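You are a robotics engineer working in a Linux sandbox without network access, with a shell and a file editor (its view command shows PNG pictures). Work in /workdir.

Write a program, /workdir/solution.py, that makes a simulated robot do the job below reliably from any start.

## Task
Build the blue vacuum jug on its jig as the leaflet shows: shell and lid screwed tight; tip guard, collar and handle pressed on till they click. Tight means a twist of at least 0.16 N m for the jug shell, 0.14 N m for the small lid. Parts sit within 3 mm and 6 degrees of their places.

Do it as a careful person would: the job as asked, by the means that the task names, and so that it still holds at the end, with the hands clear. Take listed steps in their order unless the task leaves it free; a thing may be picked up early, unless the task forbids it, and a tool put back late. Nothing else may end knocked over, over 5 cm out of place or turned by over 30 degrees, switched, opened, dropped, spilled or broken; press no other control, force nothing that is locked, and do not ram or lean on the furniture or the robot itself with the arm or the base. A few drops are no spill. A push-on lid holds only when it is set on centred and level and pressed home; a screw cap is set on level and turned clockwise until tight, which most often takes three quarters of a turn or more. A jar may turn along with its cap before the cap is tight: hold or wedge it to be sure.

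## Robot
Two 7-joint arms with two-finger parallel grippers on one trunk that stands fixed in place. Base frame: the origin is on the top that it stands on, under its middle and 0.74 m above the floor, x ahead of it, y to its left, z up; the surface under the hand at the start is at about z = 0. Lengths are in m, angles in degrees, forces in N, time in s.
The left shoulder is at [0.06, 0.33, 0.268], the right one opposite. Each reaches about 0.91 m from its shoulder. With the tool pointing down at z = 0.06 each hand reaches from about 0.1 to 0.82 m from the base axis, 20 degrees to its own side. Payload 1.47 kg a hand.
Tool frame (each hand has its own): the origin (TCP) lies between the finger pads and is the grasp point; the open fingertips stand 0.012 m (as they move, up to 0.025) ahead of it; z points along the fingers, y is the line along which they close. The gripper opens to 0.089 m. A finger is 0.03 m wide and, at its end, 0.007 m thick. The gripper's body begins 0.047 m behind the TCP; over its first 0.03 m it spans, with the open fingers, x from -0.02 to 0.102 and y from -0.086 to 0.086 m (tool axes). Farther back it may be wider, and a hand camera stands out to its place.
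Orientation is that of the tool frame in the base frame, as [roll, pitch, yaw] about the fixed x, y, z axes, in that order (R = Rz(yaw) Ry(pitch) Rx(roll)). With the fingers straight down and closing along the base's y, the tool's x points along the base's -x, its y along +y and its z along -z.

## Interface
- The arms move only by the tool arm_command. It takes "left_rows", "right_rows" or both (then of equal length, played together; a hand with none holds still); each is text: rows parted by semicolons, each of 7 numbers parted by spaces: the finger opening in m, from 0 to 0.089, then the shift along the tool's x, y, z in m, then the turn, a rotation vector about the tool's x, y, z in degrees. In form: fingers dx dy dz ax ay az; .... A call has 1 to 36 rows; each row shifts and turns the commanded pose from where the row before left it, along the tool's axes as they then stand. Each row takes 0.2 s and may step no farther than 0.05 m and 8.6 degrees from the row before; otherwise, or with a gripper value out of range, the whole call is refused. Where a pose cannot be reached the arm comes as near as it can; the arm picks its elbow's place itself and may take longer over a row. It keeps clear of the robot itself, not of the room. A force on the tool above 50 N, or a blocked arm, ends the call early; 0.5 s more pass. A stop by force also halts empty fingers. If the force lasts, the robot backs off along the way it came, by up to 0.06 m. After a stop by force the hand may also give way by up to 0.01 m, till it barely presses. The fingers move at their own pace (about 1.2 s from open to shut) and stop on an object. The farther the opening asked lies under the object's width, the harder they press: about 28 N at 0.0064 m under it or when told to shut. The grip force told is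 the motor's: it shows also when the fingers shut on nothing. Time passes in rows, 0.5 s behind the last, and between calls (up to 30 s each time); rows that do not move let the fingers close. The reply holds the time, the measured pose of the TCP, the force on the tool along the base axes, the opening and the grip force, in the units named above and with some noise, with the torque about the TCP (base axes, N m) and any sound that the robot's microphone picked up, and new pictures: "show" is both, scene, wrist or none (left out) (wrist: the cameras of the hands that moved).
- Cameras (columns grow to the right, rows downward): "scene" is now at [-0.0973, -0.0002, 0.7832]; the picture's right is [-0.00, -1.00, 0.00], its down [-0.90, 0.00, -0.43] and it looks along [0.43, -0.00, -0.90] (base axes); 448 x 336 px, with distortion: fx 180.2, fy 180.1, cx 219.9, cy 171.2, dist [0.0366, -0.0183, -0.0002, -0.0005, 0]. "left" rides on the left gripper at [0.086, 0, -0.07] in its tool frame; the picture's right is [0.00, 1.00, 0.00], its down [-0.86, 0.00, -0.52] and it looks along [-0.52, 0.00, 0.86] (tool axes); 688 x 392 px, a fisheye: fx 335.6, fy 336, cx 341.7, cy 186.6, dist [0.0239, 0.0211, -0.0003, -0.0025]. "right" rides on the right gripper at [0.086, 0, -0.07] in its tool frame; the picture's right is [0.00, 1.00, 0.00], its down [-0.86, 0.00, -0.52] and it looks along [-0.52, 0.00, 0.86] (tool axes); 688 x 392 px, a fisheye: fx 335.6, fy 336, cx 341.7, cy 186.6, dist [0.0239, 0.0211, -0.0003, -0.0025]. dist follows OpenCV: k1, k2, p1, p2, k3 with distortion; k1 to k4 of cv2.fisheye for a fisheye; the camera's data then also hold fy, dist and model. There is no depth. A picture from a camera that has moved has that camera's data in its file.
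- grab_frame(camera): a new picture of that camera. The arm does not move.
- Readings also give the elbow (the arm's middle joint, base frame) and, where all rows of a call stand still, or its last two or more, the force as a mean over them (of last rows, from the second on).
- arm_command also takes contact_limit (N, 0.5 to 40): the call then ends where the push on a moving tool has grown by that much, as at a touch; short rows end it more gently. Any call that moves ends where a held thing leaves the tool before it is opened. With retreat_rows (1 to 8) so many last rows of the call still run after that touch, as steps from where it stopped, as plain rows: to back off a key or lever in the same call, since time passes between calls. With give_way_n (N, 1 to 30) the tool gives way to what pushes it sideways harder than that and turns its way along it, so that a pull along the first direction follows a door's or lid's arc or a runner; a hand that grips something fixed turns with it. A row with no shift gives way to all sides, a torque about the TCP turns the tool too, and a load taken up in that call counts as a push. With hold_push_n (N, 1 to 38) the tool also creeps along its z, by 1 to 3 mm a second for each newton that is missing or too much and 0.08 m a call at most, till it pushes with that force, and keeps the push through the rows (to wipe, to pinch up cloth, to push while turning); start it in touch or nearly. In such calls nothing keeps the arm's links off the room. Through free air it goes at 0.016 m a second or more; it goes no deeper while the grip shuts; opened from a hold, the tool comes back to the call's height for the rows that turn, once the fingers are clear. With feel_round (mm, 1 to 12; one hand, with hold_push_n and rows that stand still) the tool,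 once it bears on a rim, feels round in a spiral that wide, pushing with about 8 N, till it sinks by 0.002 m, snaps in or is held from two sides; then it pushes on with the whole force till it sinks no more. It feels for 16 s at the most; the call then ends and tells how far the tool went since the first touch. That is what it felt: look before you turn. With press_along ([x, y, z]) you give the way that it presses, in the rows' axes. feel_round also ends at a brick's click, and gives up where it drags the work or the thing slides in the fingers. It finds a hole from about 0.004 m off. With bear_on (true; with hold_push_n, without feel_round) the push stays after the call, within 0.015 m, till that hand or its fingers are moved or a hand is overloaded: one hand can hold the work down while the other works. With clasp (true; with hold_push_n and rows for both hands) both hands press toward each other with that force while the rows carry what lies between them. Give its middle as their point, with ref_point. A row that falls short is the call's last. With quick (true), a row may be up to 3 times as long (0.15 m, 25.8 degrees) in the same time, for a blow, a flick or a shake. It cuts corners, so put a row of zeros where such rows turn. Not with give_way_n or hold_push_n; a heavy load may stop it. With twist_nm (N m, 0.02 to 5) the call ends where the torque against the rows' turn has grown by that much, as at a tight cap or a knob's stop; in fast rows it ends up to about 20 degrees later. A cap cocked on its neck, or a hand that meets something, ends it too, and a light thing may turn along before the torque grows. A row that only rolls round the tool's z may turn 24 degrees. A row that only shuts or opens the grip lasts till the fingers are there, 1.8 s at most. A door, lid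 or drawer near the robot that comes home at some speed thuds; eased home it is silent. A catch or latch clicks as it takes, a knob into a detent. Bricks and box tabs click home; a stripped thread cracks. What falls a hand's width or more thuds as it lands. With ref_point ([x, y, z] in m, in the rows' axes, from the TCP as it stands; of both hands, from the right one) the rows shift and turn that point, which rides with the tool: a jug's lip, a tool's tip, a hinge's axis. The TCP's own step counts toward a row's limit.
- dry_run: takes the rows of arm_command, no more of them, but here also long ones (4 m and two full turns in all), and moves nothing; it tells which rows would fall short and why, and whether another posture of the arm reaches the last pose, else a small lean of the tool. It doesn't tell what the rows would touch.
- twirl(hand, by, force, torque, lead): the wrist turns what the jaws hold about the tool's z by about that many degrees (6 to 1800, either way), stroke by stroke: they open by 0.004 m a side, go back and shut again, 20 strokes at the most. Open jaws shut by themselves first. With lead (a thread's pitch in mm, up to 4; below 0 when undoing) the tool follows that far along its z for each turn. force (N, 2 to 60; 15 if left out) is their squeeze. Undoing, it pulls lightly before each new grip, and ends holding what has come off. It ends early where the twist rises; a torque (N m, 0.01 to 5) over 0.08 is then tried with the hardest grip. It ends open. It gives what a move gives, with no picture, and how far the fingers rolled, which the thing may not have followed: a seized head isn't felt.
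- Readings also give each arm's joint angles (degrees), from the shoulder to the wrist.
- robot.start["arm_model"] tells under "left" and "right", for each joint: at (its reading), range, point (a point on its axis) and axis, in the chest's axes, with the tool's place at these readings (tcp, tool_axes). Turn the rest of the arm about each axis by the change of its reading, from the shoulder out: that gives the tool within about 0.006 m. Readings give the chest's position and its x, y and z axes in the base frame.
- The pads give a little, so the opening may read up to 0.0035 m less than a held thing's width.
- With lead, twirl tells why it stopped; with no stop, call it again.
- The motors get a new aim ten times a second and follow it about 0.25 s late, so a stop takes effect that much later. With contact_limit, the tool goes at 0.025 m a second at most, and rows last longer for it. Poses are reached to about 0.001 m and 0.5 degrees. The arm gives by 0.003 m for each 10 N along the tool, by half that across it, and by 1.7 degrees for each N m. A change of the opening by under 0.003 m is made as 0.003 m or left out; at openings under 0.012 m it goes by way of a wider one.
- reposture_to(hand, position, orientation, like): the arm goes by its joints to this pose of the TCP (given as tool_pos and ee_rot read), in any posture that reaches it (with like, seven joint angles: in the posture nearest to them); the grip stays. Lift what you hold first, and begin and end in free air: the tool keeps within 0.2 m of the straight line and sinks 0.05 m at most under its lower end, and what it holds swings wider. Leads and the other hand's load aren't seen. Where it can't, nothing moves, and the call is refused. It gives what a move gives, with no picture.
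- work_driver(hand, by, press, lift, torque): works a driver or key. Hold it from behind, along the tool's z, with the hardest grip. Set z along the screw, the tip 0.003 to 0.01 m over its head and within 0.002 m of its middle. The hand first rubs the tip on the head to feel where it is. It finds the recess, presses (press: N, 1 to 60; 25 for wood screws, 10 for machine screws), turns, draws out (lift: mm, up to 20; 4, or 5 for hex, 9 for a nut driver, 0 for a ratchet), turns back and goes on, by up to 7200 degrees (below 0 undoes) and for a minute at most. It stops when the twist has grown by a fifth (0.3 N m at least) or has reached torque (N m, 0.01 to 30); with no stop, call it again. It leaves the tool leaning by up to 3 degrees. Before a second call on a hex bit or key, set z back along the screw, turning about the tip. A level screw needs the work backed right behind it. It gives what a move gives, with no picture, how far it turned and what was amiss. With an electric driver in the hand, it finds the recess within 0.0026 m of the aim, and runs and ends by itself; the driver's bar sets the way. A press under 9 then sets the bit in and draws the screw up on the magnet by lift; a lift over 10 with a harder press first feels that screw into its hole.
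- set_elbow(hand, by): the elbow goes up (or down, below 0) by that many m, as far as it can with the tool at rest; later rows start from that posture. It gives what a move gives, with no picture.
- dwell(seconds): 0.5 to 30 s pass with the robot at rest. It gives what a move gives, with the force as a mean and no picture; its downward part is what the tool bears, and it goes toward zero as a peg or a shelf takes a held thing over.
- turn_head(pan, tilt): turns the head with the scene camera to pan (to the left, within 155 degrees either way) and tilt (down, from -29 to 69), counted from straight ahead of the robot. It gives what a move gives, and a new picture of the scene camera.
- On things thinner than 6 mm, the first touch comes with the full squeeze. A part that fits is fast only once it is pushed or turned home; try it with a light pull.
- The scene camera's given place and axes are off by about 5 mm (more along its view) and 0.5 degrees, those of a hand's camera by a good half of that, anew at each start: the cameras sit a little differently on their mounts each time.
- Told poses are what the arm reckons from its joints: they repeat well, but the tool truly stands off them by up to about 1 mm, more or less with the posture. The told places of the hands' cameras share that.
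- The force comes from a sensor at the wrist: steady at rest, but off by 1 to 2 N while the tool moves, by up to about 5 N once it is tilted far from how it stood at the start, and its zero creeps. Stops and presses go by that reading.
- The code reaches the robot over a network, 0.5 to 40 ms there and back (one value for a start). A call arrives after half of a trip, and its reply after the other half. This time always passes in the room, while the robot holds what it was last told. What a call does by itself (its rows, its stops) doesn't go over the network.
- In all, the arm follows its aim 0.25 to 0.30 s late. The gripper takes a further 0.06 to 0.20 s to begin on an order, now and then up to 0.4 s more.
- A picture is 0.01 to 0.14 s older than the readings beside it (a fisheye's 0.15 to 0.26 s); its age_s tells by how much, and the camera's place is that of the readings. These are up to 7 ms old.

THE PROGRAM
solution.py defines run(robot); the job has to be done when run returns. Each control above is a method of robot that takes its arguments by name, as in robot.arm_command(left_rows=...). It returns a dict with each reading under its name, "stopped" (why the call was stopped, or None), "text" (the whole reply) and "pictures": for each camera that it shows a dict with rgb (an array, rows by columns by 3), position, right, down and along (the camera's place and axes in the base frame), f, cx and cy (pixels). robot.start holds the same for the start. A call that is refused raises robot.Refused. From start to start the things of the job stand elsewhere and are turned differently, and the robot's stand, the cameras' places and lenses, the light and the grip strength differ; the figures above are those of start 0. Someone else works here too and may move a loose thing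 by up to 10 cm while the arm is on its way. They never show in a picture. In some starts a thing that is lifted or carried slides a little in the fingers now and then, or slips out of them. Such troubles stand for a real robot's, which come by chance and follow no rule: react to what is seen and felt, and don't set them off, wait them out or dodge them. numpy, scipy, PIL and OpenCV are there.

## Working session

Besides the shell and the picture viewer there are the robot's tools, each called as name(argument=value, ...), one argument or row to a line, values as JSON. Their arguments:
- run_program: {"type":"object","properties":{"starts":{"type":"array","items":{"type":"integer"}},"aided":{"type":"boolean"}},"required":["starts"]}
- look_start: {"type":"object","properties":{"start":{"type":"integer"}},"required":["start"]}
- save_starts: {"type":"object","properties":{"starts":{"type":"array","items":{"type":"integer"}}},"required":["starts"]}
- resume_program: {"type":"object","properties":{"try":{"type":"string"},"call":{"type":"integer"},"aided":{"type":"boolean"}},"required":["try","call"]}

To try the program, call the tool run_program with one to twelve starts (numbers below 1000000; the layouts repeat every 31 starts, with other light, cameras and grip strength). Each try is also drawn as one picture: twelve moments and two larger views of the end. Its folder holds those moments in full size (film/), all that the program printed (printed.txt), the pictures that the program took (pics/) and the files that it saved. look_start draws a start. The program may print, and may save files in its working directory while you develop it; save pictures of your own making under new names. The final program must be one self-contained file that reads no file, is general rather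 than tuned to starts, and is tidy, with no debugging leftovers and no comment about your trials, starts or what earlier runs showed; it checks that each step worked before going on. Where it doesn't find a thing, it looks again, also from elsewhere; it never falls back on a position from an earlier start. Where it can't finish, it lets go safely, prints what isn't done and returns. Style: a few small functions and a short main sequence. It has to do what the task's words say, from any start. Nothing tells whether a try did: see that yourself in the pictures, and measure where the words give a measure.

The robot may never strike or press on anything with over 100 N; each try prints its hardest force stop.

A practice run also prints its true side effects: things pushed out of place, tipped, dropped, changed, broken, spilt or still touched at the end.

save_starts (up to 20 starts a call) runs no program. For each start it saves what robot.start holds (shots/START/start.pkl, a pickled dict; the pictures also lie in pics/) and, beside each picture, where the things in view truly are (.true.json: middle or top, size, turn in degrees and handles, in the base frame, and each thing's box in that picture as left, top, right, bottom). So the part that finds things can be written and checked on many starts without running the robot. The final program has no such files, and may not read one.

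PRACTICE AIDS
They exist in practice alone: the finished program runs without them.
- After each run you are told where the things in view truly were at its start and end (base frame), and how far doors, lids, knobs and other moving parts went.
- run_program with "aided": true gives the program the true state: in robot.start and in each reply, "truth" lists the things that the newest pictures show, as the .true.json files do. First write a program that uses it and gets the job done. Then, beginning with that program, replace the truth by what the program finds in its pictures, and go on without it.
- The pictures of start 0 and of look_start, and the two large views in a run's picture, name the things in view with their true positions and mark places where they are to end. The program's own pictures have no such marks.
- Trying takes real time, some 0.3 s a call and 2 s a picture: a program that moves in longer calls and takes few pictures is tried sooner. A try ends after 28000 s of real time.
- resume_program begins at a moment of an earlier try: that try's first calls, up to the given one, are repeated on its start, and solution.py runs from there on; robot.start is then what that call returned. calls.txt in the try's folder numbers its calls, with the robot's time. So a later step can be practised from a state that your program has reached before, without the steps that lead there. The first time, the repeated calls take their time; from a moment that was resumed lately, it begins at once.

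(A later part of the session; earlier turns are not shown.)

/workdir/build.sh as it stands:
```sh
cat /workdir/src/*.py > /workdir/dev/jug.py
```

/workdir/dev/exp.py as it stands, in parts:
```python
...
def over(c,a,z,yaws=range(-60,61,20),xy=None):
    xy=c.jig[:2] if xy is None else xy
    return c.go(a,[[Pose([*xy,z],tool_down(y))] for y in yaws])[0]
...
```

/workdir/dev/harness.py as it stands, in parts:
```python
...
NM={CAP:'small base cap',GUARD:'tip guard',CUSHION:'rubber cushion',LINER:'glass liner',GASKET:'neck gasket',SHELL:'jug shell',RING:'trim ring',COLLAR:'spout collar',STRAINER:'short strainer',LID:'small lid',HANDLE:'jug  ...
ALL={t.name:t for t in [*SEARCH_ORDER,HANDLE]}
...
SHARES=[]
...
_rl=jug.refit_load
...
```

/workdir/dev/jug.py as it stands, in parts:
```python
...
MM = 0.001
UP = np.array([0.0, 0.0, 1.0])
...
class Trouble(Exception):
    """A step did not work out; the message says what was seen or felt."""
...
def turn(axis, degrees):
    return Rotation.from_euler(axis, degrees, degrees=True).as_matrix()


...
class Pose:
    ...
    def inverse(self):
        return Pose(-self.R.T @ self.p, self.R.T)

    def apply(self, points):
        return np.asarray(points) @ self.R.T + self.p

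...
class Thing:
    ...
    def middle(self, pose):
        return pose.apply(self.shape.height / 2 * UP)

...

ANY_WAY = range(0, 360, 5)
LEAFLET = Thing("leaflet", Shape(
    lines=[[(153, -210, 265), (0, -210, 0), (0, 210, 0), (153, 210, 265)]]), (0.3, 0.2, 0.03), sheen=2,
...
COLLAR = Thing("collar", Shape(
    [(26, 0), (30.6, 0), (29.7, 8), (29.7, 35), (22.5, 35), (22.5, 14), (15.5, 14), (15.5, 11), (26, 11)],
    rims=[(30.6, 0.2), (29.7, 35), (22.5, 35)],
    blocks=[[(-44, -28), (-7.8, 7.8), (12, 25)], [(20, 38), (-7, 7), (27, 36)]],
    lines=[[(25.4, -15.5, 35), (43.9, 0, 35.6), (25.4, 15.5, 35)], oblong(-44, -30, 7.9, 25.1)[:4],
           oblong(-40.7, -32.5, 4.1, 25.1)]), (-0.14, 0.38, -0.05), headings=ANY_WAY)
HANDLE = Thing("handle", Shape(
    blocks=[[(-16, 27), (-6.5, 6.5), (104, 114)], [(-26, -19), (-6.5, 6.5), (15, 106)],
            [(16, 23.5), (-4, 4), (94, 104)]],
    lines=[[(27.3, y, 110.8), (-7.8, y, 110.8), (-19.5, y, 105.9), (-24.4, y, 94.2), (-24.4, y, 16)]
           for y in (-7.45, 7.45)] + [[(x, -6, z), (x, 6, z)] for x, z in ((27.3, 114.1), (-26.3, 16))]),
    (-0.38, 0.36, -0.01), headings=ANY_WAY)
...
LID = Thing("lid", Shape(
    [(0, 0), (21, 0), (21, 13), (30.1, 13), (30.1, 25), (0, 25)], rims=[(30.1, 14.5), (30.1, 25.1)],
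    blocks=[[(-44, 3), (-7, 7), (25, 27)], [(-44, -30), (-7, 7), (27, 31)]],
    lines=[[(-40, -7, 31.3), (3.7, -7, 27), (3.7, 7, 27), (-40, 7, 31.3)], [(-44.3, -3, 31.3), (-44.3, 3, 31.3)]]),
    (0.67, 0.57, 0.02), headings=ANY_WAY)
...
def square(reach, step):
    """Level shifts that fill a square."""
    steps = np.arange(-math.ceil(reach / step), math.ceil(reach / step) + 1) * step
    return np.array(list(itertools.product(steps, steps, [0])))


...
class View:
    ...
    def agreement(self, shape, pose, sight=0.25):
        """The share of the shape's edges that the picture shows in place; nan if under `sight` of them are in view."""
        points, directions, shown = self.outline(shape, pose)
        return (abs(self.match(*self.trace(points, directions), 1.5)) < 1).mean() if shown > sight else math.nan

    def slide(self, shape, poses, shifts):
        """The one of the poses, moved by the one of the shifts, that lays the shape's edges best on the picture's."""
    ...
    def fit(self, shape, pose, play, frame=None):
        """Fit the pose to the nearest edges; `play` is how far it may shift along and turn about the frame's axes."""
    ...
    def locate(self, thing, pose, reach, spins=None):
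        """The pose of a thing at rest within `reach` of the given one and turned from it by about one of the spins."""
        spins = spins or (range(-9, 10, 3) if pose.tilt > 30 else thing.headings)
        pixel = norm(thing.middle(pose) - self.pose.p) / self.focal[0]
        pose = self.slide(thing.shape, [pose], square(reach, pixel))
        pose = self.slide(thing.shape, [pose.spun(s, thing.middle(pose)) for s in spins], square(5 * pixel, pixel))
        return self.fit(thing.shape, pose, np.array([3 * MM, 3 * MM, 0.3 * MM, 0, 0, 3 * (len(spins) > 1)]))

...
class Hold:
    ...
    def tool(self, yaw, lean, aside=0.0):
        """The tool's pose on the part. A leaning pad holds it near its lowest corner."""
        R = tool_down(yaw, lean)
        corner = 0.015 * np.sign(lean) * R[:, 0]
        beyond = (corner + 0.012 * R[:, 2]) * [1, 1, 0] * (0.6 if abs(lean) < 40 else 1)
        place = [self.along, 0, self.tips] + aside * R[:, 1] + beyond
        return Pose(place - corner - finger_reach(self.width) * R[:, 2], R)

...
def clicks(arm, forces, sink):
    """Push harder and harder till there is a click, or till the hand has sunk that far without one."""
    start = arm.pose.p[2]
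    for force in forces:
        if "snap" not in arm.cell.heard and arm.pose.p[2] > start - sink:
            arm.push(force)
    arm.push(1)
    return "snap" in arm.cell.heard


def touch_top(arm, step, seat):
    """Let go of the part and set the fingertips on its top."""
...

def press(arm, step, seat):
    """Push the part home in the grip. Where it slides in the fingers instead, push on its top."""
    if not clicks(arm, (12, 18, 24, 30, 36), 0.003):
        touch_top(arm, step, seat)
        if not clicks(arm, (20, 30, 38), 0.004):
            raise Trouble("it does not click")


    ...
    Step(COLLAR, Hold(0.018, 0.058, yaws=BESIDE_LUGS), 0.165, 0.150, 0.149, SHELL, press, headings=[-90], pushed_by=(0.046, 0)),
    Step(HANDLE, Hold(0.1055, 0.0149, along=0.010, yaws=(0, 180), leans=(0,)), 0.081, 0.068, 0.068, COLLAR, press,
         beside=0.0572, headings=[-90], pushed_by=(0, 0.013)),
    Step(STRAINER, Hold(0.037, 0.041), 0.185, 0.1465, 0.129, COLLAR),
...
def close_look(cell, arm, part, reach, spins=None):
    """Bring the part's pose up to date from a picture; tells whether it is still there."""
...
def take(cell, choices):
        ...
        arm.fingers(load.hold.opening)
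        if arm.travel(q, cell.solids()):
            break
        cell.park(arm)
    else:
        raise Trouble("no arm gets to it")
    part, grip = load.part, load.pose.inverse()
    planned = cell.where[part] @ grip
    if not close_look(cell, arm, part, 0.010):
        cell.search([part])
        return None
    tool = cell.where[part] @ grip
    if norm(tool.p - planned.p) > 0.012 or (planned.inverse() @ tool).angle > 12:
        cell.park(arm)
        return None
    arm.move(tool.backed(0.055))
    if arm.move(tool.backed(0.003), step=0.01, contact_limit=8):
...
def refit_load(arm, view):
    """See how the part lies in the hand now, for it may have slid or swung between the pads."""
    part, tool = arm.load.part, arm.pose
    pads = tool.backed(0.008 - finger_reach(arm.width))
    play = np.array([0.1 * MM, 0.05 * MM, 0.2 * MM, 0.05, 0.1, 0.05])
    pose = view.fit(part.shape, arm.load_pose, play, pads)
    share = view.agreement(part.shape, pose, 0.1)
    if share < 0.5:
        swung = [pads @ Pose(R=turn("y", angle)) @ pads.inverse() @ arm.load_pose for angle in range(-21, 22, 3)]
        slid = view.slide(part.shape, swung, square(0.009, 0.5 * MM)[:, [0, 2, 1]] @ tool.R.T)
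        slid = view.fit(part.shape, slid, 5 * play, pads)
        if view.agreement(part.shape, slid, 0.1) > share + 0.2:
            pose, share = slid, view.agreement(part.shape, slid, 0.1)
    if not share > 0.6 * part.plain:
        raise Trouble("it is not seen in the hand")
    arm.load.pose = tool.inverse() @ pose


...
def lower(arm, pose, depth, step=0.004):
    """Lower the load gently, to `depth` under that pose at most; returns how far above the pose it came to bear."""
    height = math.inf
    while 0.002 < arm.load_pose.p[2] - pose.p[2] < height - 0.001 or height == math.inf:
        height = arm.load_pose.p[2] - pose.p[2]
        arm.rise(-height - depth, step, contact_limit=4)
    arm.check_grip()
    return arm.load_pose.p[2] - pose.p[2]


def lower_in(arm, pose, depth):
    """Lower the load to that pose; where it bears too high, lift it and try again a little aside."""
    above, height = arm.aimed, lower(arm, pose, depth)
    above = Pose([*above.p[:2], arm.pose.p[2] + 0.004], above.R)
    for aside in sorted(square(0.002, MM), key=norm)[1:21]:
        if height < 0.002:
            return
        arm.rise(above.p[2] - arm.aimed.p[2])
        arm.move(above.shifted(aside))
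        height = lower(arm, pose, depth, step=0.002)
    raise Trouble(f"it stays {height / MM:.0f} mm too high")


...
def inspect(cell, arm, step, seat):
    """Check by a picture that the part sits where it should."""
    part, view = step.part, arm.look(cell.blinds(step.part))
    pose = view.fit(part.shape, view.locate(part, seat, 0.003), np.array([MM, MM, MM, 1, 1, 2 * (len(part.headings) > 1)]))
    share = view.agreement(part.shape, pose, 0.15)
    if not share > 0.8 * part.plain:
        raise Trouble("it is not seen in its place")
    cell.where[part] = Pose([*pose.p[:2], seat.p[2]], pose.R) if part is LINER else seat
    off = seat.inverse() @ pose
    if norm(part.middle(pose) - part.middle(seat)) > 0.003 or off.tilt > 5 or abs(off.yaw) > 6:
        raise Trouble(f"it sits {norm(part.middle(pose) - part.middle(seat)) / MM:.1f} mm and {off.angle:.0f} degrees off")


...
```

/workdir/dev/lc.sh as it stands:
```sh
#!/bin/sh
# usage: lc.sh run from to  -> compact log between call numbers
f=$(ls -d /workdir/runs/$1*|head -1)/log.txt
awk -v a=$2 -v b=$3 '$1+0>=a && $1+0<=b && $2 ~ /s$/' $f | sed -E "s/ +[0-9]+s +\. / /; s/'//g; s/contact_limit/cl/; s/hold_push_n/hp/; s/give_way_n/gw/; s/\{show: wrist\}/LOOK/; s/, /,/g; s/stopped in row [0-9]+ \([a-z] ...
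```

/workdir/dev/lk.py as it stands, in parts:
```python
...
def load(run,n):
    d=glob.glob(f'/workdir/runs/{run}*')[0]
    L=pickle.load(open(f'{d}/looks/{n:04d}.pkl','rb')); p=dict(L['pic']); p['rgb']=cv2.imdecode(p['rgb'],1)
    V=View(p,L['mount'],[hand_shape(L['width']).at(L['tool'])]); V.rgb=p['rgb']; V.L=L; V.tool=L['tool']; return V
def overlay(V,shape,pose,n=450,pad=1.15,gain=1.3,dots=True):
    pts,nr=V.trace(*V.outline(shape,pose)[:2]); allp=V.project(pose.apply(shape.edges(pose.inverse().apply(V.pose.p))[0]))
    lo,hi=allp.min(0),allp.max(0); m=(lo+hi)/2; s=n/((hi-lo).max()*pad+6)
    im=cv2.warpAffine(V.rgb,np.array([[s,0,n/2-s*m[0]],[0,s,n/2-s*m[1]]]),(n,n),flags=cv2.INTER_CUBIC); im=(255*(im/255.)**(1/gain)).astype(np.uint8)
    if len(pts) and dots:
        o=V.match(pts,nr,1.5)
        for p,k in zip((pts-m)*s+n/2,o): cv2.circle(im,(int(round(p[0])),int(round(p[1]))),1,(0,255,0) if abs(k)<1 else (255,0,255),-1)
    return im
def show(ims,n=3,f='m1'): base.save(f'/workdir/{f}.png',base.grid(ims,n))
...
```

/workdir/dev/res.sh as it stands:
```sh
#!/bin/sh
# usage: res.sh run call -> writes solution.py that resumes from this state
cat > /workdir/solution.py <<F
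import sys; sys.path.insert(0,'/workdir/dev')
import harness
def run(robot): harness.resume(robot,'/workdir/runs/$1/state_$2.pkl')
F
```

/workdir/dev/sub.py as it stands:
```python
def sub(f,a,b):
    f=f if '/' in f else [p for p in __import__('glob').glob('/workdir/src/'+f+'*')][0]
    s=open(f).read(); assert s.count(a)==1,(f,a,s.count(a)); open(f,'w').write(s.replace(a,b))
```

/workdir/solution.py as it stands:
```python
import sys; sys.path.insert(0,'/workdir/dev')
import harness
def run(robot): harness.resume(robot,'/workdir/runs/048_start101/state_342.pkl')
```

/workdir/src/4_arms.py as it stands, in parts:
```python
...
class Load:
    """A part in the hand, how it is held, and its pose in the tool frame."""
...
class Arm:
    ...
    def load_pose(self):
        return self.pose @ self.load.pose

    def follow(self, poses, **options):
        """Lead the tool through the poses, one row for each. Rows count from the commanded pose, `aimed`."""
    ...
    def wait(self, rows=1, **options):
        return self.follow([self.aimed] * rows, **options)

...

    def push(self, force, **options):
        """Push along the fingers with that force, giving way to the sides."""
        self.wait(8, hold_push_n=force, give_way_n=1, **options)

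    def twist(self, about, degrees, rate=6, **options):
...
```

```bash
cd /workdir && sh dev/lc.sh 050 356 376 175 | grep -v "rep [lr] 1"
```

```text
356 arm r 3 {cl: 6} 620.7 [0.2805,0.058,0.2266] [179.8,0.2,90.1] q-29.8 F [0.2,-0.3,-0.4] M [0.05,0.02,0.0] w 0.0153 16.9 
357 arm r 1 LOOK 621.5 [0.2805,0.0579,0.227] [179.8,0.1,90.1] q-29.8 F [0.3,-0.3,-0.3] M [0.05,0.04,0.0] w 0.0153 16.7 
357 27s refit handle [0.65] moved [ 0. -0.1 0. ] [ 0. 0. -0.] | err [ 0.6 -0.5 -0. ] truth t0 y-90.0
357 27s line_up [nan] [280.8 67.2 68. ] t0.0 y-89.8 shift [ 0.2 -0.2 0. ]
358 arm r 1 622.5 [0.2809,0.0575,0.2183] [179.8,0.1,90.1] q-29.9 F [-0.3,0.1,-0.2] M [-0.01,-0.05,0.0] w 0.0153 16.2 
359 arm r 6 {cl: 4} 624.2 [0.2812,0.0576,0.1985] [179.8,0.1,90.1] q-29.8 F [-0.4,-0.8,2.2] M [0.0,0.0,-0.01] w 0.0153 16.7 
359 33s lower -0.0
360 arm r 8 {hp: 12,gw: 1} 626.4 [0.2818,0.0596,0.1977] [179.8,0.2,90.1] q-29.7 F [-0.6,-1.0,11.0] M [-0.05,0.05,-0.01] w 0.0148 17.0 
361 arm r 8 {hp: 18,gw: 1} 628.5 [0.2818,0.061,0.1968] [179.6,-0.1,90.1] q-29.6 F [-0.3,-0.4,17.0] M [-0.15,0.03,-0.01] w 0.0148 17.0 
362 arm r 8 {hp: 24,gw: 1} 630.7 [0.2818,0.0619,0.1968] [179.3,-0.4,90.0] q-29.3 F [-0.4,-0.1,24.2] M [-0.15,-0.01,-0.04] w 0.0148 16.5 
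363 arm r 8 {hp: 30,gw: 1} 632.8 [0.2814,0.063,0.1963] [179.3,-0.3,89.9] q-29.0 F [0.0,0.6,29.6] M [-0.12,-0.03,-0.07] w 0.0153 17.3 
364 arm r 8 {hp: 36,gw: 1} 635.0 [0.2814,0.0638,0.1958] [179.1,-0.3,89.8] q-28.7 F [0.6,0.6,35.2] M [-0.04,-0.01,-0.01] w 0.0153 17.3 
365 arm r 8 {hp: 1,gw: 1} 637.1 [0.279,0.0583,0.1973] [179.6,-0.1,89.8] q-29.2 F [0.7,0.2,0.6] M [0.11,-0.07,0.02] w 0.0153 17.1 
366 arm r 2 638.2 [0.2786,0.058,0.1969] [179.6,-0.1,89.8] q-29.2 F [0.0,-0.3,-0.1] M [0.05,0.0,0.0] w 0.0244 0.2 
367 arm r 5 639.8 [0.2782,0.0581,0.2234] [179.6,-0.1,89.8] q-29.4 F [0.1,0.4,-0.3] M [-0.04,0.0,0.0] w 0.0244 0.0 
368 arm r 2 641.4 [0.2786,0.058,0.2223] [179.6,-0.1,89.8] q-29.4 F [0.1,0.0,-0.1] M [0.0,0.02,-0.01] w 0.0 22.7 
369 arm r 1 642.1 [0.2803,0.0536,0.22] [179.6,-0.2,89.4] q-29.4 F [-0.1,-0.2,0.1] M [0.04,-0.02,0.0] w 0.0 23.0 
370 arm r 4 {cl: 4} 643.6 [0.2808,0.0539,0.2091] [179.6,-0.1,89.4] q-29.3 F [0.3,-0.8,0.8] M [0.04,0.02,0.0] w 0.0 22.4 ["TOUCH
371 arm r 8 {hp: 20,gw: 1} 645.7 [0.2813,0.0567,0.2062] [179.4,0.5,89.3] q-28.7 F [-1.3,-0.9,19.4] M [-0.07,0.02,-0.01] w 0.0 21.8 [heard: snap]
372 arm r 8 {hp: 1,gw: 1} 647.9 [0.2805,0.0544,0.2066] [179.8,0.8,89.3] q-28.9 F [0.7,0.9,1.9] M [0.15,0.0,0.0] w 0.0 22.0 
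373 arm r 4 649.2 [0.2803,0.0537,0.2184] [179.8,0.9,89.3] q-29.0 F [0.2,-0.3,-0.3] M [0.05,0.02,0.0] w 0.0 22.5 
374 arm r 3 650.4 [0.2802,0.0542,0.2638] [179.8,0.9,89.3] q-29.2 F [-0.6,-0.1,-0.1] M [0.03,-0.11,0.0] w 0.0 23.0 
375 arm r 1 LOOK 651.1 [0.2802,0.0543,0.2633] [179.8,0.9,89.3] q-29.2 F [-0.3,-0.4,0.2] M [0.07,-0.05,0.0] w 0.0 22.8 
375 125s inspect TROUBLE it sits 1.3 mm and 178 degrees off [0.75]
375 125s PRINT handle: it sits 1.3 mm and 178 degrees off
376 arm r 4 653.2 [0.2802,0.0549,0.275] [179.8,0.9,89.3] q-29.2 F [-0.3,-0.5,-0.1] M [0.08,-0.05,0.0] w 0.0 22.6 
```

```bash
cd /workdir/dev && python - <<'E'
from sub import sub
sub('4','''    def push(self, force, **options):
        """Push along the fingers with that force, giving way to the sides."""
        self.wait(8, hold_push_n=force, give_way_n=1, **options)
''','''    def push(self, force, over=None):
        """Push along the fingers with that force, giving way to the sides. The arm bends under it, so it is led
        back `over` the place where it began."""
        goal = self.aimed if over is None else Pose([*over[:2], self.aimed.p[2]], self.aimed.R)
        self.follow([goal] * 8, hold_push_n=force, give_way_n=1)
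''')
sub('6','''    start = arm.pose.p[2]
    for force in forces:
        if "snap" not in arm.cell.heard and arm.pose.p[2] > start - sink:
            arm.push(force)
    arm.push(1)
    return "snap" in arm.cell.heard
''','''    start, eased = arm.pose.p, [1]
    for force in forces:
        if "snap" not in arm.cell.heard and arm.pose.p[2] > start[2] - sink:
            arm.push(force, start)
            eased.insert(0, force)
    for force in eased[2::2] + [1]:
        arm.push(force, start)
    return "snap" in arm.cell.heard
''')
sub('6','''def press(arm, step, seat):
    """Push the part home in the grip. Where it slides in the fingers instead, push on its top."""
    if not clicks(arm, (12, 18, 24, 30, 36), 0.003):
        touch_top(arm, step, seat)
        if not clicks(arm, (20, 30, 38), 0.004):
            raise Trouble("it does not click")
''','''def press_top(arm, step, seat):
    touch_top(arm, step, seat)
    if not clicks(arm, (12, 19, 26, 32, 38), 0.005):
        raise Trouble("it does not click")


def press(arm, step, seat):
    """Push the part home in the grip. Where it slides in the fingers instead, push on its top."""
    if not clicks(arm, (12, 18, 24, 30, 36), 0.003):
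        press_top(arm, step, seat)
''')
sub('6','''0.081, 0.068, 0.068, COLLAR, press,
         beside=0.0572, headings=[-90], pushed_by=(0, 0.013)),''','''0.081, 0.068, 0.068, COLLAR, press_top,
         beside=0.0572, headings=[-90], pushed_by=(0, 0.017)),''')
sub('7','''    pose = view.fit(part.shape, view.locate(part, seat, 0.003), np.array([MM, MM, MM, 1, 1, 2 * (len(part.headings) > 1)]))
''','''    keyed = len(part.headings) > 1
    pose = view.locate(part, seat, 0.003, part.headings if part is LID else NEARLY if keyed else [0])
    pose = view.fit(part.shape, pose, np.array([MM, MM, MM, 1, 1, 2 * keyed]))
''')
sub('7','''    if not close_look(cell, arm, part, 0.010):''','''    if not close_look(cell, arm, part, 0.010, NEARLY if part is HANDLE else None):''')
sub('3','''spins = spins or (range(-9, 10, 3) if''','''spins = spins or (NEARLY if''')
sub('2','''ANY_WAY = range(0, 360, 5)
''','''ANY_WAY, NEARLY = range(0, 360, 5), range(-9, 10, 3)
''')
E
cd ..; sh build.sh; sh dev/res.sh 048_start101 342
```

```text
(no output)
```

resume_program(
  try="048_start101",
  call=342,
  aided=true,
)

```text
start 101: the program ran to its end; ended at 814 s after 189 calls; force stops 0; side effects: asm handle is still touched; picture: runs/051_start101/film.png
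truly, at the start (base frame, m): small base cap middle [0.369, -0.106, 0.01], turned 72.0 degrees; rubber cushion middle [0.162, 0.303, 0.006], turned -57.0 degrees; glass liner middle [0.485, 0.311, 0.068], turned -117.0 degrees; neck gasket middle [0.402, 0.184, 0.006], turned -55.0 degrees; trim ring middle [0.245, -0.168, 0.002], turned -58.0 degrees; short strainer middle [0.189, -0.011, 0.021], turned 99.0 degrees; tip guard middle [0.323, 0.163, 0.006], turned -1.0 degrees; jug shell middle [0.204, 0.224, 0.043], turned 94.0 degrees; spout collar middle [0.273, -0.297, 0.018], turned -71.0 degrees; jug handle middle [0.415, -0.251, 0.064], turned 90.0 degrees; small lid middle [0.496, -0.39, 0.016], turned 126.0 degrees; leaflet middle [0.566, 0.015, 0.133], turned -89.0 degrees
truly, at the end (base frame, m): small base cap middle [0.28, 0.01, 0.022], turned 33.0 degrees; glass liner middle [0.281, 0.01, 0.094], turned -176.0 degrees; neck gasket middle [0.281, 0.01, 0.159], turned -55.0 degrees; trim ring middle [0.28, 0.01, 0.146], turned -56.0 degrees; short strainer middle [0.189, -0.011, 0.021], turned 99.0 degrees; jug shell middle [0.28, 0.01, 0.092], turned -68.0 degrees; spout collar middle [0.28, 0.011, 0.167], turned -90.0 degrees; jug handle middle [0.419, -0.25, 0.074], turned 90.0 degrees; small lid middle [0.496, -0.39, 0.016], turned 126.0 degrees; leaflet middle [0.566, 0.015, 0.133], turned -89.0 degrees
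handle: it stays 13 mm too high
giving up: it stays 13 mm too high
not done: handle, strainer, lid
```

```bash
cd /workdir && sh dev/lc.sh 051 344 470 165 | grep -v "rep [lr] 1\|arm r 1 [0-9]\|arm r [0-9] [0-9]\| lower " | head -70
```

```text
345 arm r 1 LOOK 603.6 [0.4163,-0.239,0.1905] [-179.9,0.2,-89.9] q103.7 F [0.5,-0.4,0.1] M [0.07,0.07,0.0] w 0.0276 0.1 
345 7s close_look handle True [0.98] [ 415.6 -251.9 -0. ] t0.0 y90.4 | err [ 0.6 -0.9 0.5] truth t0 y90.0
347 arm r 6 {cl: 8} 607.1 [0.4158,-0.2417,0.1335] [-179.9,0.2,-89.9] q103.4 F [-0.2,-0.2,0.3] M [0.04,-0.04,0.0] w 0.0276 0.1 
349 arm r 1 LOOK 608.6 [0.4161,-0.2417,0.1305] [-179.9,0.2,-89.9] q103.4 F [-0.1,-0.7,0.2] M [0.12,-0.02,0.0] w 0.0276 0.0 
349 12s close_look handle True [0.97] [ 416.1 -251.4 -0. ] t0.0 y90.4 | err [ 1.1 -0.4 0.5] truth t0 y90.0
356 arm r 3 {cl: 6} 620.3 [0.2809,0.0581,0.2266] [-180.0,0.1,90.0] q-30.3 F [0.1,-0.4,-0.2] M [0.06,0.02,0.0] w 0.0148 16.9 
357 arm r 1 LOOK 621.0 [0.2808,0.0581,0.2267] [-180.0,0.0,90.0] q-30.3 F [0.1,-0.4,-0.1] M [0.07,0.0,-0.01] w 0.0148 17.2 
357 28s refit handle [0.46,0.76,0.76] moved [-3.9 -0.1 -0.1] [-0.2 -2.6 -0.1] | err [ 0.7 -0.6 3.8] truth t4 y-90.0
357 28s line_up [nan] [280.8 67.2 68. ] t0.0 y-89.8 shift [ 0.2 -0.2 0. ]
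360 arm r 6 {cl: 4} 624.6 [0.2805,0.0583,0.2106] [-180.0,-2.5,90.1] q-31.8 F [-0.4,-0.4,0.1] M [0.03,-0.04,0.0] w 0.0148 16.9 ["TOUCH
361 arm r 4 {cl: 4} 625.6 [0.2807,0.0586,0.2106] [-180.0,-2.5,90.1] q-31.8 F [0.4,-0.4,0.5] M [0.11,0.02,-0.01] w 0.0148 16.9 ["TOUCH
364 arm r 9 {cl: 4} 628.7 [0.2797,0.0586,0.2109] [-180.0,-2.5,90.1] q-31.7 F [0.4,0.1,0.1] M [0.0,0.05,0.0] w 0.0148 16.1 ["TOUCH
365 arm r 7 {cl: 4} 629.8 [0.2797,0.0581,0.2108] [-180.0,-2.4,90.1] q-31.7 F [0.1,-0.5,0.5] M [0.04,0.05,0.0] w 0.0148 17.3 ["TOUCH
368 arm r 9 {cl: 4} 633.7 [0.2806,0.057,0.2016] [180.0,-2.4,90.1] q-31.9 F [0.1,-1.1,0.5] M [0.06,0.01,0.0] w 0.0148 17.3 ["TOUCH
369 arm r 3 {cl: 4} 635.0 [0.2808,0.0573,0.2016] [180.0,-2.4,90.1] q-31.9 F [-0.1,-1.1,0.3] M [0.07,-0.02,0.0] w 0.0148 16.2 ["TOUCH
372 arm r 9 {cl: 4} 638.0 [0.2806,0.0594,0.2108] [180.0,-2.4,90.1] q-31.7 F [-0.1,-1.0,-0.1] M [0.11,0.0,0.0] w 0.0148 16.5 ["TOUCH
373 arm r 7 {cl: 4} 639.2 [0.2807,0.0595,0.2109] [-180.0,-2.5,90.1] q-31.7 F [0.2,-0.4,0.1] M [0.08,0.01,0.0] w 0.0148 16.6 ["TOUCH
376 arm r 9 {cl: 4} 642.2 [0.2818,0.0584,0.2107] [-180.0,-2.5,90.1] q-31.9 F [0.0,-0.4,0.1] M [0.04,-0.02,0.0] w 0.0148 16.8 ["TOUCH
377 arm r 7 {cl: 4} 643.4 [0.2818,0.0584,0.2108] [-180.0,-2.5,90.1] q-31.9 F [0.4,-0.2,0.0] M [0.05,0.04,0.0] w 0.0148 17.2 ["TOUCH
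380 arm r 9 {cl: 4} 647.4 [0.2797,0.0571,0.2016] [180.0,-2.4,90.1] q-31.8 F [0.5,-0.7,0.7] M [0.03,0.0,0.01] w 0.0148 17.5 ["TOUCH
381 arm r 3 {cl: 4} 648.6 [0.2796,0.0572,0.2017] [180.0,-2.4,90.1] q-31.8 F [0.4,-0.7,0.2] M [0.03,-0.03,0.01] w 0.0148 17.0 ["TOUCH
384 arm r 9 {cl: 4} 651.6 [0.2796,0.0593,0.2107] [-180.0,-2.4,90.1] q-31.7 F [-0.1,-0.5,0.3] M [0.05,-0.02,0.0] w 0.0148 17.1 ["TOUCH
385 arm r 7 {cl: 4} 652.8 [0.2796,0.0594,0.2107] [180.0,-2.5,90.1] q-31.7 F [-0.1,-0.6,0.1] M [0.1,-0.02,-0.01] w 0.0148 17.1 ["TOUCH
388 arm r 9 {cl: 4} 656.6 [0.2813,0.0573,0.2019] [-180.0,-2.4,90.1] q-32.0 F [-0.2,-1.3,0.9] M [0.09,0.02,0.0] w 0.0148 17.2 ["TOUCH
389 arm r 3 {cl: 4} 657.9 [0.2813,0.0573,0.2019] [-180.0,-2.4,90.1] q-32.0 F [-0.7,-1.0,0.7] M [0.06,-0.07,0.0] w 0.0148 16.8 ["TOUCH
392 arm r 9 {cl: 4} 660.9 [0.282,0.059,0.2107] [180.0,-2.5,90.1] q-31.9 F [0.1,-0.2,0.2] M [0.04,-0.01,0.0] w 0.0148 16.7 ["TOUCH
393 arm r 7 {cl: 4} 662.1 [0.2817,0.0593,0.2107] [180.0,-2.4,90.1] q-31.9 F [-0.2,-0.3,-0.1] M [0.02,-0.03,-0.01] w 0.0148 17.0 ["TOUCH
396 arm r 9 {cl: 4} 665.1 [0.2787,0.0584,0.2108] [-180.0,-2.5,90.1] q-31.7 F [-0.1,-0.1,0.0] M [0.04,-0.02,0.0] w 0.0148 17.4 ["TOUCH
397 arm r 7 {cl: 4} 666.3 [0.2787,0.0584,0.2108] [-180.0,-2.5,90.1] q-31.7 F [-0.3,-0.1,0.1] M [0.04,-0.06,0.0] w 0.0148 16.6 ["TOUCH
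400 arm r 9 {cl: 4} 670.2 [0.2807,0.0564,0.2017] [-180.0,-2.5,90.1] q-32.1 F [0.0,-0.1,0.6] M [0.03,0.01,0.0] w 0.0148 16.8 ["TOUCH
401 arm r 3 {cl: 4} 671.5 [0.2807,0.0564,0.2017] [-180.0,-2.5,90.1] q-32.1 F [0.1,-0.3,0.6] M [0.07,0.0,0.0] w 0.0148 16.9 ["TOUCH
404 arm r 9 {cl: 4} 674.5 [0.2803,0.0605,0.2107] [180.0,-2.4,90.1] q-31.7 F [-0.3,-0.6,0.2] M [0.09,-0.03,0.0] w 0.0148 16.4 ["TOUCH
405 arm r 7 {cl: 4} 675.7 [0.2803,0.0604,0.2107] [180.0,-2.5,90.1] q-31.7 F [0.0,-0.5,0.2] M [0.08,0.01,0.01] w 0.0148 17.1 ["TOUCH
408 arm r 9 {cl: 4} 678.7 [0.2825,0.0584,0.2109] [180.0,-2.5,90.1] q-32.1 F [0.2,-0.4,0.1] M [0.08,0.0,0.0] w 0.0148 16.7 ["TOUCH
409 arm r 7 {cl: 4} 679.9 [0.2826,0.0584,0.2109] [180.0,-2.5,90.1] q-32.1 F [-0.1,-0.2,0.2] M [0.06,-0.02,0.0] w 0.0148 16.7 ["TOUCH
412 arm r 9 {cl: 4} 682.9 [0.2786,0.0573,0.211] [180.0,-2.5,90.1] q-31.9 F [-0.3,-0.1,0.0] M [0.04,-0.04,0.0] w 0.0148 16.4 ["TOUCH
413 arm r 7 {cl: 4} 684.0 [0.2786,0.0574,0.211] [180.0,-2.5,90.1] q-31.9 F [-0.1,-0.2,0.0] M [0.05,-0.02,0.0] w 0.0148 16.6 ["TOUCH
416 arm r 9 {cl: 4} 687.0 [0.2785,0.0593,0.2107] [-180.0,-2.4,90.1] q-31.7 F [0.3,-0.2,0.1] M [0.0,0.03,0.0] w 0.0148 16.6 ["TOUCH
417 arm r 7 {cl: 4} 688.2 [0.2786,0.0593,0.2107] [-180.0,-2.4,90.1] q-31.7 F [0.2,0.0,0.1] M [0.0,0.04,0.0] w 0.0148 16.9 ["TOUCH
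420 arm r 9 {cl: 4} 692.0 [0.28,0.0561,0.2018] [180.0,-2.5,90.1] q-32.1 F [0.2,-0.7,0.8] M [0.08,-0.01,0.01] w 0.0148 17.3 ["TOUCH
421 arm r 3 {cl: 4} 693.3 [0.2799,0.0563,0.2018] [180.0,-2.4,90.1] q-32.0 F [0.3,-1.0,0.5] M [0.06,-0.03,0.0] w 0.0148 17.1 ["TOUCH
424 arm r 9 {cl: 4} 696.3 [0.2797,0.0601,0.2106] [180.0,-2.4,90.1] q-31.7 F [0.0,-0.4,0.2] M [0.01,0.02,0.0] w 0.0148 16.8 ["TOUCH
425 arm r 7 {cl: 4} 697.5 [0.2798,0.0603,0.2106] [180.0,-2.5,90.1] q-31.7 F [-0.1,0.1,0.3] M [0.0,-0.04,-0.01] w 0.0148 16.7 ["TOUCH
428 arm r 9 {cl: 4} 700.5 [0.2818,0.0562,0.2109] [180.0,-2.5,90.1] q-32.3 F [-0.2,-0.3,-0.1] M [0.07,-0.04,0.0] w 0.0148 16.8 ["TOUCH
429 arm r 7 {cl: 4} 701.7 [0.2818,0.0562,0.2109] [180.0,-2.5,90.1] q-32.3 F [-0.2,-0.6,0.0] M [0.09,-0.03,0.0] w 0.0148 17.2 ["TOUCH
432 arm r 9 {cl: 4} 704.7 [0.2817,0.0602,0.2109] [-180.0,-2.4,90.1] q-31.9 F [-0.4,-0.6,0.7] M [0.05,-0.05,-0.01] w 0.0148 16.4 ["TOUCH
433 arm r 7 {cl: 4} 705.9 [0.2817,0.0603,0.2109] [180.0,-2.5,90.1] q-31.9 F [-0.2,-0.5,0.3] M [0.07,-0.03,-0.01] w 0.0148 16.8 ["TOUCH
436 arm r 9 {cl: 4} 708.7 [0.2826,0.0574,0.2108] [-180.0,-2.4,90.1] q-32.3 F [-0.1,-0.9,0.2] M [0.1,-0.01,-0.01] w 0.0148 17.2 ["TOUCH
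437 arm r 7 {cl: 4} 709.9 [0.2825,0.0574,0.2108] [180.0,-2.5,90.1] q-32.3 F [0.0,-0.5,0.5] M [0.09,-0.04,0.0] w 0.0148 16.4 ["TOUCH
440 arm r 9 {cl: 4} 712.9 [0.2824,0.0594,0.2106] [-180.0,-2.4,90.1] q-32.1 F [0.0,-0.7,0.4] M [0.06,0.02,0.0] w 0.0148 17.3 ["TOUCH
441 arm r 7 {cl: 4} 714.1 [0.2824,0.0596,0.2106] [180.0,-2.5,90.1] q-32.1 F [-0.1,-0.4,0.2] M [0.07,-0.02,0.0] w 0.0148 16.8 ["TOUCH
441 299s PRINT handle: it stays 13 mm too high
442 arm r 3 {cl: 10} 715.8 [0.2825,0.0586,0.2413] [180.0,-2.5,90.1] q-32.3 F [0.4,-0.5,-0.6] M [0.09,0.05,0.0] w 0.0148 17.0 
445 arm r 1 LOOK 721.4 [0.4161,-0.2417,0.1903] [-179.8,-2.4,-89.7] q106.2 F [-0.2,-0.5,-0.1] M [0.09,-0.04,0.0] w 0.0148 16.9 
445 310s refit handle [0.7] moved [ 0. -0.1 0. ] [ 0. 0. -0.] | err [0.6 1.2 3.7] truth t2 y90.0
448 arm r 3 {cl: 6} 724.5 [0.4153,-0.2423,0.1445] [-179.8,-2.4,-89.7] q106.6 F [-0.3,-0.4,-0.4] M [0.08,-0.05,0.01] w 0.0148 17.0 
449 arm r 5 {cl: 4} 725.6 [0.4154,-0.2422,0.1435] [-179.8,-2.4,-89.7] q106.6 F [-0.8,-0.7,0.4] M [0.09,-0.08,0.01] w 0.0148 16.6 ["TOUCH
452 arm r 11 {cl: 4} 728.6 [0.4151,-0.2422,0.1436] [-179.8,-2.4,-89.6] q106.6 F [-0.5,-0.7,0.4] M [0.1,-0.05,0.0] w 0.0148 17.1 ["TOUCH
453 arm r 9 {cl: 4} 729.7 [0.4154,-0.2421,0.1436] [-179.8,-2.4,-89.7] q106.6 F [-0.6,-0.8,0.5] M [0.12,-0.06,0.0] w 0.0148 17.3 ["TOUCH
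456 arm r 11 {cl: 4} 732.7 [0.4161,-0.243,0.1435] [-179.8,-2.4,-89.7] q106.4 F [-0.3,-0.5,0.4] M [0.07,-0.01,0.0] w 0.0148 16.4 ["TOUCH
457 arm r 9 {cl: 4} 733.8 [0.4165,-0.2429,0.1435] [-179.8,-2.4,-89.7] q106.4 F [-0.1,-0.8,0.3] M [0.13,-0.02,0.01] w 0.0148 16.9 ["TOUCH
460 arm r 10 {cl: 4} 737.6 [0.4156,-0.2402,0.1343] [-179.8,-2.4,-89.7] q106.9 F [-0.2,-0.3,0.6] M [0.06,0.02,0.0] w 0.0148 17.1 ["TOUCH
461 arm r 4 {cl: 4} 738.6 [0.4156,-0.2404,0.1343] [-179.8,-2.4,-89.7] q106.9 F [0.1,-0.1,0.2] M [0.04,0.05,0.0] w 0.0148 17.2 ["TOUCH
464 arm r 10 {cl: 4} 741.6 [0.4168,-0.2417,0.1433] [-179.8,-2.4,-89.7] q106.5 F [-0.5,-0.5,0.1] M [0.08,-0.04,0.0] w 0.0148 16.9 ["TOUCH
465 arm r 9 {cl: 4} 742.7 [0.4171,-0.2415,0.1433] [-179.8,-2.4,-89.7] q106.5 F [-0.3,-0.7,0.1] M [0.1,-0.02,0.01] w 0.0148 16.8 ["TOUCH
468 arm r 11 {cl: 4} 745.7 [0.4148,-0.2425,0.1435] [-179.8,-2.4,-89.7] q106.4 F [-0.2,-0.9,0.4] M [0.12,0.01,0.0] w 0.0148 16.8 ["TOUCH
469 arm r 9 {cl: 4} 746.8 [0.415,-0.2424,0.1435] [-179.8,-2.4,-89.6] q106.4 F [-0.3,-0.7,0.4] M [0.09,-0.01,0.0] w 0.0148 16.7 ["TOUCH
```

```bash
cd /workdir/dev && python - <<'E'
from lk import *
for run,n in (('051',349),('051',357),('051',445),('050',357),('048',357),('048',370)):
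    V=load(run,n); t=V.L['truth']['jug handle']; print(run,n,t, 'in tool',(V.tool.inverse().apply(t['centre'])*1000).round(1), V.tool.tilt)
V=load('051',357); W=load('050',357)
show([V.rgb[:392,150:542],W.rgb[:392,150:542],overlay(V,HANDLE.shape,V.tool@V.L['load'][1],n=392),overlay(W,HANDLE.shape,W.tool@W.L['load'][1],n=392)],2)
E
sh ../dev/lc.sh 051 350 356 165
```

```text
051 349 {'name': 'jug handle', 'centre': [0.415, -0.251, 0.064], 'size': [0.054, 0.015, 0.099], 'yaw': 90.0, 'tilt': 0, 'foot_top_z': [0.015, 0.114]} in tool [ 9.5  1.2 66.5] 179.77639329307237
051 357 {'name': 'jug handle', 'centre': [0.28, 0.065, 0.157], 'size': [0.054, 0.015, 0.099], 'yaw': -90.0, 'tilt': 4, 'foot_top_z': [0.106, 0.208]} in tool [ 6.9 -0.8 69.7] 180.0
051 445 {'name': 'jug handle', 'centre': [0.416, -0.252, 0.121], 'size': [0.054, 0.015, 0.099], 'yaw': 90.0, 'tilt': 2, 'foot_top_z': [0.071, 0.171]} in tool [ 7.4  0.4 69.7] 177.59168594186173
050 357 {'name': 'jug handle', 'centre': [0.28, 0.068, 0.161], 'size': [0.054, 0.015, 0.099], 'yaw': -90.0, 'tilt': 0, 'foot_top_z': [0.112, 0.211]} in tool [10.2 -0.7 66. ] 179.7763932930691
048 357 {'name': 'jug handle', 'centre': [0.28, 0.067, 0.161], 'size': [0.054, 0.015, 0.099], 'yaw': -90.0, 'tilt': 0, 'foot_top_z': [0.111, 0.21]} in tool [10.7 -1.  65.9] 179.85857867966493
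048 370 {'name': 'jug handle', 'centre': [0.278, -0.498, 0.125], 'size': [0.054, 0.015, 0.099], 'yaw': 150.0, 'tilt': 3, 'foot_top_z': [0.074, 0.176]} in tool [ 7.5 -1.  65.9] 179.7999999999984
350 arm r 1 609.5 [0.4161,-0.2417,0.1305] [-179.9,0.2,-89.9] q103.4 F [-0.2,-0.6,0.1] M [0.11,-0.03,0.0] w 0.0276 0.0 
351 arm r 2 611.5 [0.416,-0.2416,0.1305] [-179.9,0.2,-89.4] q102.9 F [-0.2,-0.4,0.0] M [0.08,-0.02,0.01] w 0.0148 16.4 
352 arm r 5 613.1 [0.4159,-0.2417,0.1463] [-179.9,0.2,-89.4] q102.8 F [-0.1,0.0,-0.5] M [0.02,-0.02,0.0] w 0.0148 16.9 
353 arm r 4 614.4 [0.4157,-0.2418,0.1901] [-179.9,0.2,-89.4] q102.7 F [-0.1,-0.4,-0.3] M [0.07,-0.02,0.0] w 0.0148 16.8 
354 rep r 1 615.4 [0.4163,-0.2415,0.2403] [-180.0,0.2,-89.4] q102.6 F [0.0,-0.1,-0.8] M [0.02,0.0,0.01] w 0.0148 16.0 
355 rep r 1 618.8 [0.2806,0.058,0.252] [-180.0,0.0,90.1] q-30.5 F [0.0,-0.5,-0.3] M [0.08,0.0,0.0] w 0.0148 17.0 
356 arm r 3 {cl: 6} 620.3 [0.2809,0.0581,0.2266] [-180.0,0.1,90.0] q-30.3 F [0.1,-0.4,-0.2] M [0.06,0.02,0.0] w 0.0148 16.9 
```

View /workdir/m1.png

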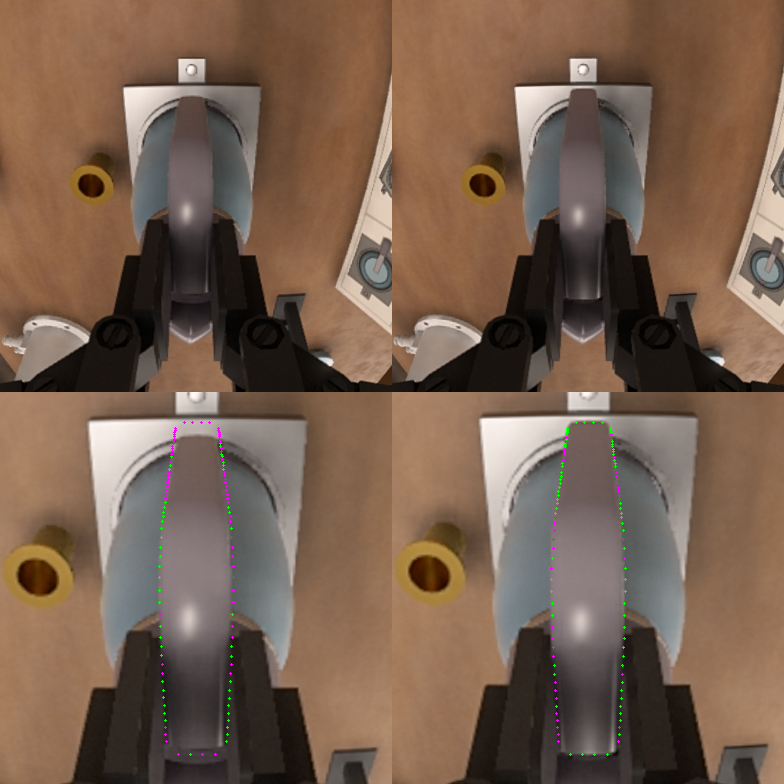

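```bash
cd /workdir/dev && python - <<'E'
from sub import sub
sub('7','''    if share < 0.5:
        swung = [pads @ Pose(R=turn("y", angle)) @ pads.inverse() @ arm.load_pose for angle in range(-21, 22, 3)]
        slid = view.slide(part.shape, swung, square(0.009, 0.5 * MM)[:, [0, 2, 1]] @ tool.R.T)
        slid = view.fit(part.shape, slid, 5 * play, pads)
        if view.agreement(part.shape, slid, 0.1) > share + 0.2:
            pose, share = slid, view.agreement(part.shape, slid, 0.1)
''','''    swung = [pads @ Pose(R=turn("y", angle)) @ pads.inverse() @ arm.load_pose for angle in range(-20, 21, 2)]
    drops = [drop * MM / 2 * down for drop in range(-4, 21) for down in (tool.R[:, 2], -UP)]
    slid = view.fit(part.shape, view.slide(part.shape, swung, np.array(drops)), 3 * play, pads)
    if view.agreement(part.shape, slid, 0.1) > share + 0.15:
        pose, share = slid, view.agreement(part.shape, slid, 0.1)
''')
sub('7','''        if height < 0.002:
            return''','''        if height < 0.003:
            return''')
sub('7','''    while 0.002 < arm.load_pose''','''    while 0.003 < arm.load_pose''')
E
cd ..; sh build.sh; cd dev; cat > rf.py <<'E'
from lk import *
from harness import NM
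class A: pass
def refit(run,n):
    V=load(run,n); L=V.L; a=A(); th=ALL[L['load'][0]]; a.pose=V.tool; a.width=L['width']; a.load=Load(th,None,L['load'][1])
    A.load_pose=property(lambda s:s.pose@s.load.pose); b=a.load.pose
    import harness; harness.SHARES.clear()
    try: harness._rl(a,V)
    except Trouble as e: print(e)
    t=L['truth'].get(NM[th]); m=a.load_pose.apply([0,0,0.0645]) if th is HANDLE else th.middle(a.load_pose)
    print(run,n,th.name,harness.SHARES,'moved',((th.middle(a.load.pose)-th.middle(b))*1000).round(1),Rotation.from_matrix(a.load.pose.R@b.R.T).as_rotvec(degrees=True).round(1),'err(tool)',t and ((m-t['centre'])@V.tool.R*1000).round(1),'tilt',round(a.load_pose.tilt,1),t and t['tilt'])
if __name__=='__main__':
    for run in sys.argv[1:]:
        for d in sorted(glob.glob(f'/workdir/runs/{run}*')):
            for f in sorted(glob.glob(d+'/looks/*.pkl')):
                if pickle.load(open(f,'rb'))['load']: refit(os.path.basename(d),int(f[-8:-4]))
E
python rf.py 044 045 047 048 050 051
```

```text
044_start101 56 shell [0.56, 0.8, 0.8] moved [-0.7 -0.4  0.3] [0.  0.1 0.1] err(tool) [ 1.1 -0.4 -1.3] tilt 0.2 0
044_start101 76 collar [0.53, 0.57] moved [ 0. -0. -0.] [ 0.  -0.1 -0. ] err(tool) [ 2.   1.1 -2.5] tilt 0.2 0
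044_start101 98 base cap [0.71, 0.86, 0.86] moved [-0.3 -0.4  0.2] [ 0.  -0.1 -0. ] err(tool) [ 0.8 -0.2 -0.5] tilt 0.0 0
044_start101 120 cushion [0.55, 0.54] moved [-0.   0.  -0.1] [-0.  0.  0.] err(tool) [-1.   0.2  0.9] tilt 0.2 0
044_start101 141 tip guard [0.49, 0.56] moved [-0.  -0.  -0.1] [ 0. -0. -0.] err(tool) [-0.1  0.9  0.2] tilt 0.2 0
044_start101 174 cushion [0.65, 0.65] moved [ 0.1 -0.   0.4] [ 0. -0.  0.] err(tool) [-0.6  0.2  0.2] tilt 0.0 0
044_start106 56 shell [0.46, 0.48] moved [0.  0.1 0.3] [ 0.  -0.1  0. ] err(tool) [ 0.8 -0.1 -1.4] tilt 0.2 1
044_start106 78 base cap [0.68, 0.71] moved [-0.3 -0.  -0.6] [ 0.   0.2 -0. ] err(tool) [ 0.5 -0.  -0.9] tilt 0.3 0
044_start106 101 base cap [0.77, 0.77] moved [-0.1 -0.1  0. ] [0. 0. 0.] err(tool) [ 0.3 -0.3  0. ] tilt 0.2 0
044_start106 123 tip guard [0.49, 0.71, 0.71] moved [-0.7  0.1 -0.6] [-0. -6. -0.] err(tool) [-1.3  0.1 -0.2] tilt 5.7 0
044_start106 148 lid [0.45, 0.44] moved [ 0.   0.  -0.1] [-0.  -0.1 -0. ] err(tool) [ 5.1 -0.1 -3.7] tilt 0.3 0
044_start106 169 cushion [0.66, 0.79] moved [-0.1  0.  -0.1] [-0. -0. -0.] err(tool) [-1.2  0.  -0.3] tilt 0.1 0
045_start101 174 cushion [0.53, 0.83, 0.83] moved [-0.5 -0.1  1.3] [ 0.  -2.1  0. ] err(tool) [-1.1  0.2  1.2] tilt 1.9 0
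045_start101 204 liner [0.67, 0.7] moved [0.1 0.1 0.3] [-0.  0. -0.] err(tool) [-1.7  0.8 -0.5] tilt 0.1 1
045_start101 226 gasket [0.39, 0.64, 0.64] moved [0.3 0.1 1.1] [-0.  0. -0.] err(tool) [-0.2  0.5  1. ] tilt 0.1 1
047_start101 248 shell [0.62, 0.7] moved [-0.1 -0.2  0.3] [ 0.1 -0.1  0. ] err(tool) [ 1.2  0.8 -1. ] tilt 0.2 0
047_start101 252 shell [0.65, 0.71] moved [ 0.2  0.1 -0.2] [-0.  0. -0.] err(tool) [ 1.3  0.1 -1.3] tilt 0.2 0
047_start101 309 trim ring [0.61, 0.66] moved [-0.1  0.  -0.3] [ 0.  -0.1 -0. ] err(tool) [-0.3  0.2 -0.8] tilt 0.2 0
047_start101 320 trim ring [0.22, 0.76, 0.76] moved [-2.4  0.5 -1.7] [ -0.1 -20.   -0. ] err(tool) [-1.6  0.8  0.3] tilt 20.1 19
047_start101 349 trim ring [0.71, 0.67] moved [0. 0. 0.] [ 0. -0.  0.] err(tool) [ 0.1 -0.2 -0. ] tilt 0.3 0
047_start101 362 trim ring [0.21, 0.58, 0.58] moved [-2.2  0.4 -0.5] [ -0.1 -20.1  -0. ] err(tool) [-1.6  0.9  1.4] tilt 20.2 17
047_start101 391 trim ring [0.56, 0.68] moved [0.1 0.  0.3] [0. 0. 0.] err(tool) [-0.7  0.6 -0.7] tilt 0.1 0
047_start101 404 trim ring [0.24, 0.62, 0.62] moved [-2.3  0.2  0.2] [ -0.  -20.2  -0. ] err(tool) [-1.5  0.3  2.1] tilt 20.1 16
048_start101 308 trim ring [0.71, 0.77] moved [ 0.   0.  -0.1] [ 0.  -0.1 -0. ] err(tool) [-0.2  0.   0.1] tilt 0.2 0
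it is not seen in the hand
048_start101 332 collar [0.28, 0.38] moved [0. 0. 0.] [0. 0. 0.] err(tool) [-0.9  1.2 -1. ] tilt 0.0 0
048_start101 357 handle [0.59, 0.63] moved [-0. -0. -0.] [ 0. -0. -0.] err(tool) [-0.6  1.   0.1] tilt 0.2 0
048_start101 370 handle [0.35, 0.78, 0.78] moved [-4.1 -0.3  5.9] [ 0.1 -4.1 -0.2] err(tool) [-1.   0.6  6. ] tilt 4.1 3
050_start101 357 handle [0.65, 0.75] moved [ 0.  -0.1  0. ] [ 0.  0. -0.] err(tool) [-0.5  0.6  0. ] tilt 0.2 0
051_start101 357 handle [0.46, 0.78, 0.78] moved [-4.1 -0.1 -0.6] [-0.1 -4.  -0.1] err(tool) [-0.6  0.7 -4.3] tilt 4.0 4
051_start101 445 handle [0.7, 0.86, 0.86] moved [-0.2 -0.1  5.1] [ 0.1 -0.1 -0.1] err(tool) [-1.3 -0.6  1.4] tilt 0.3 2
```

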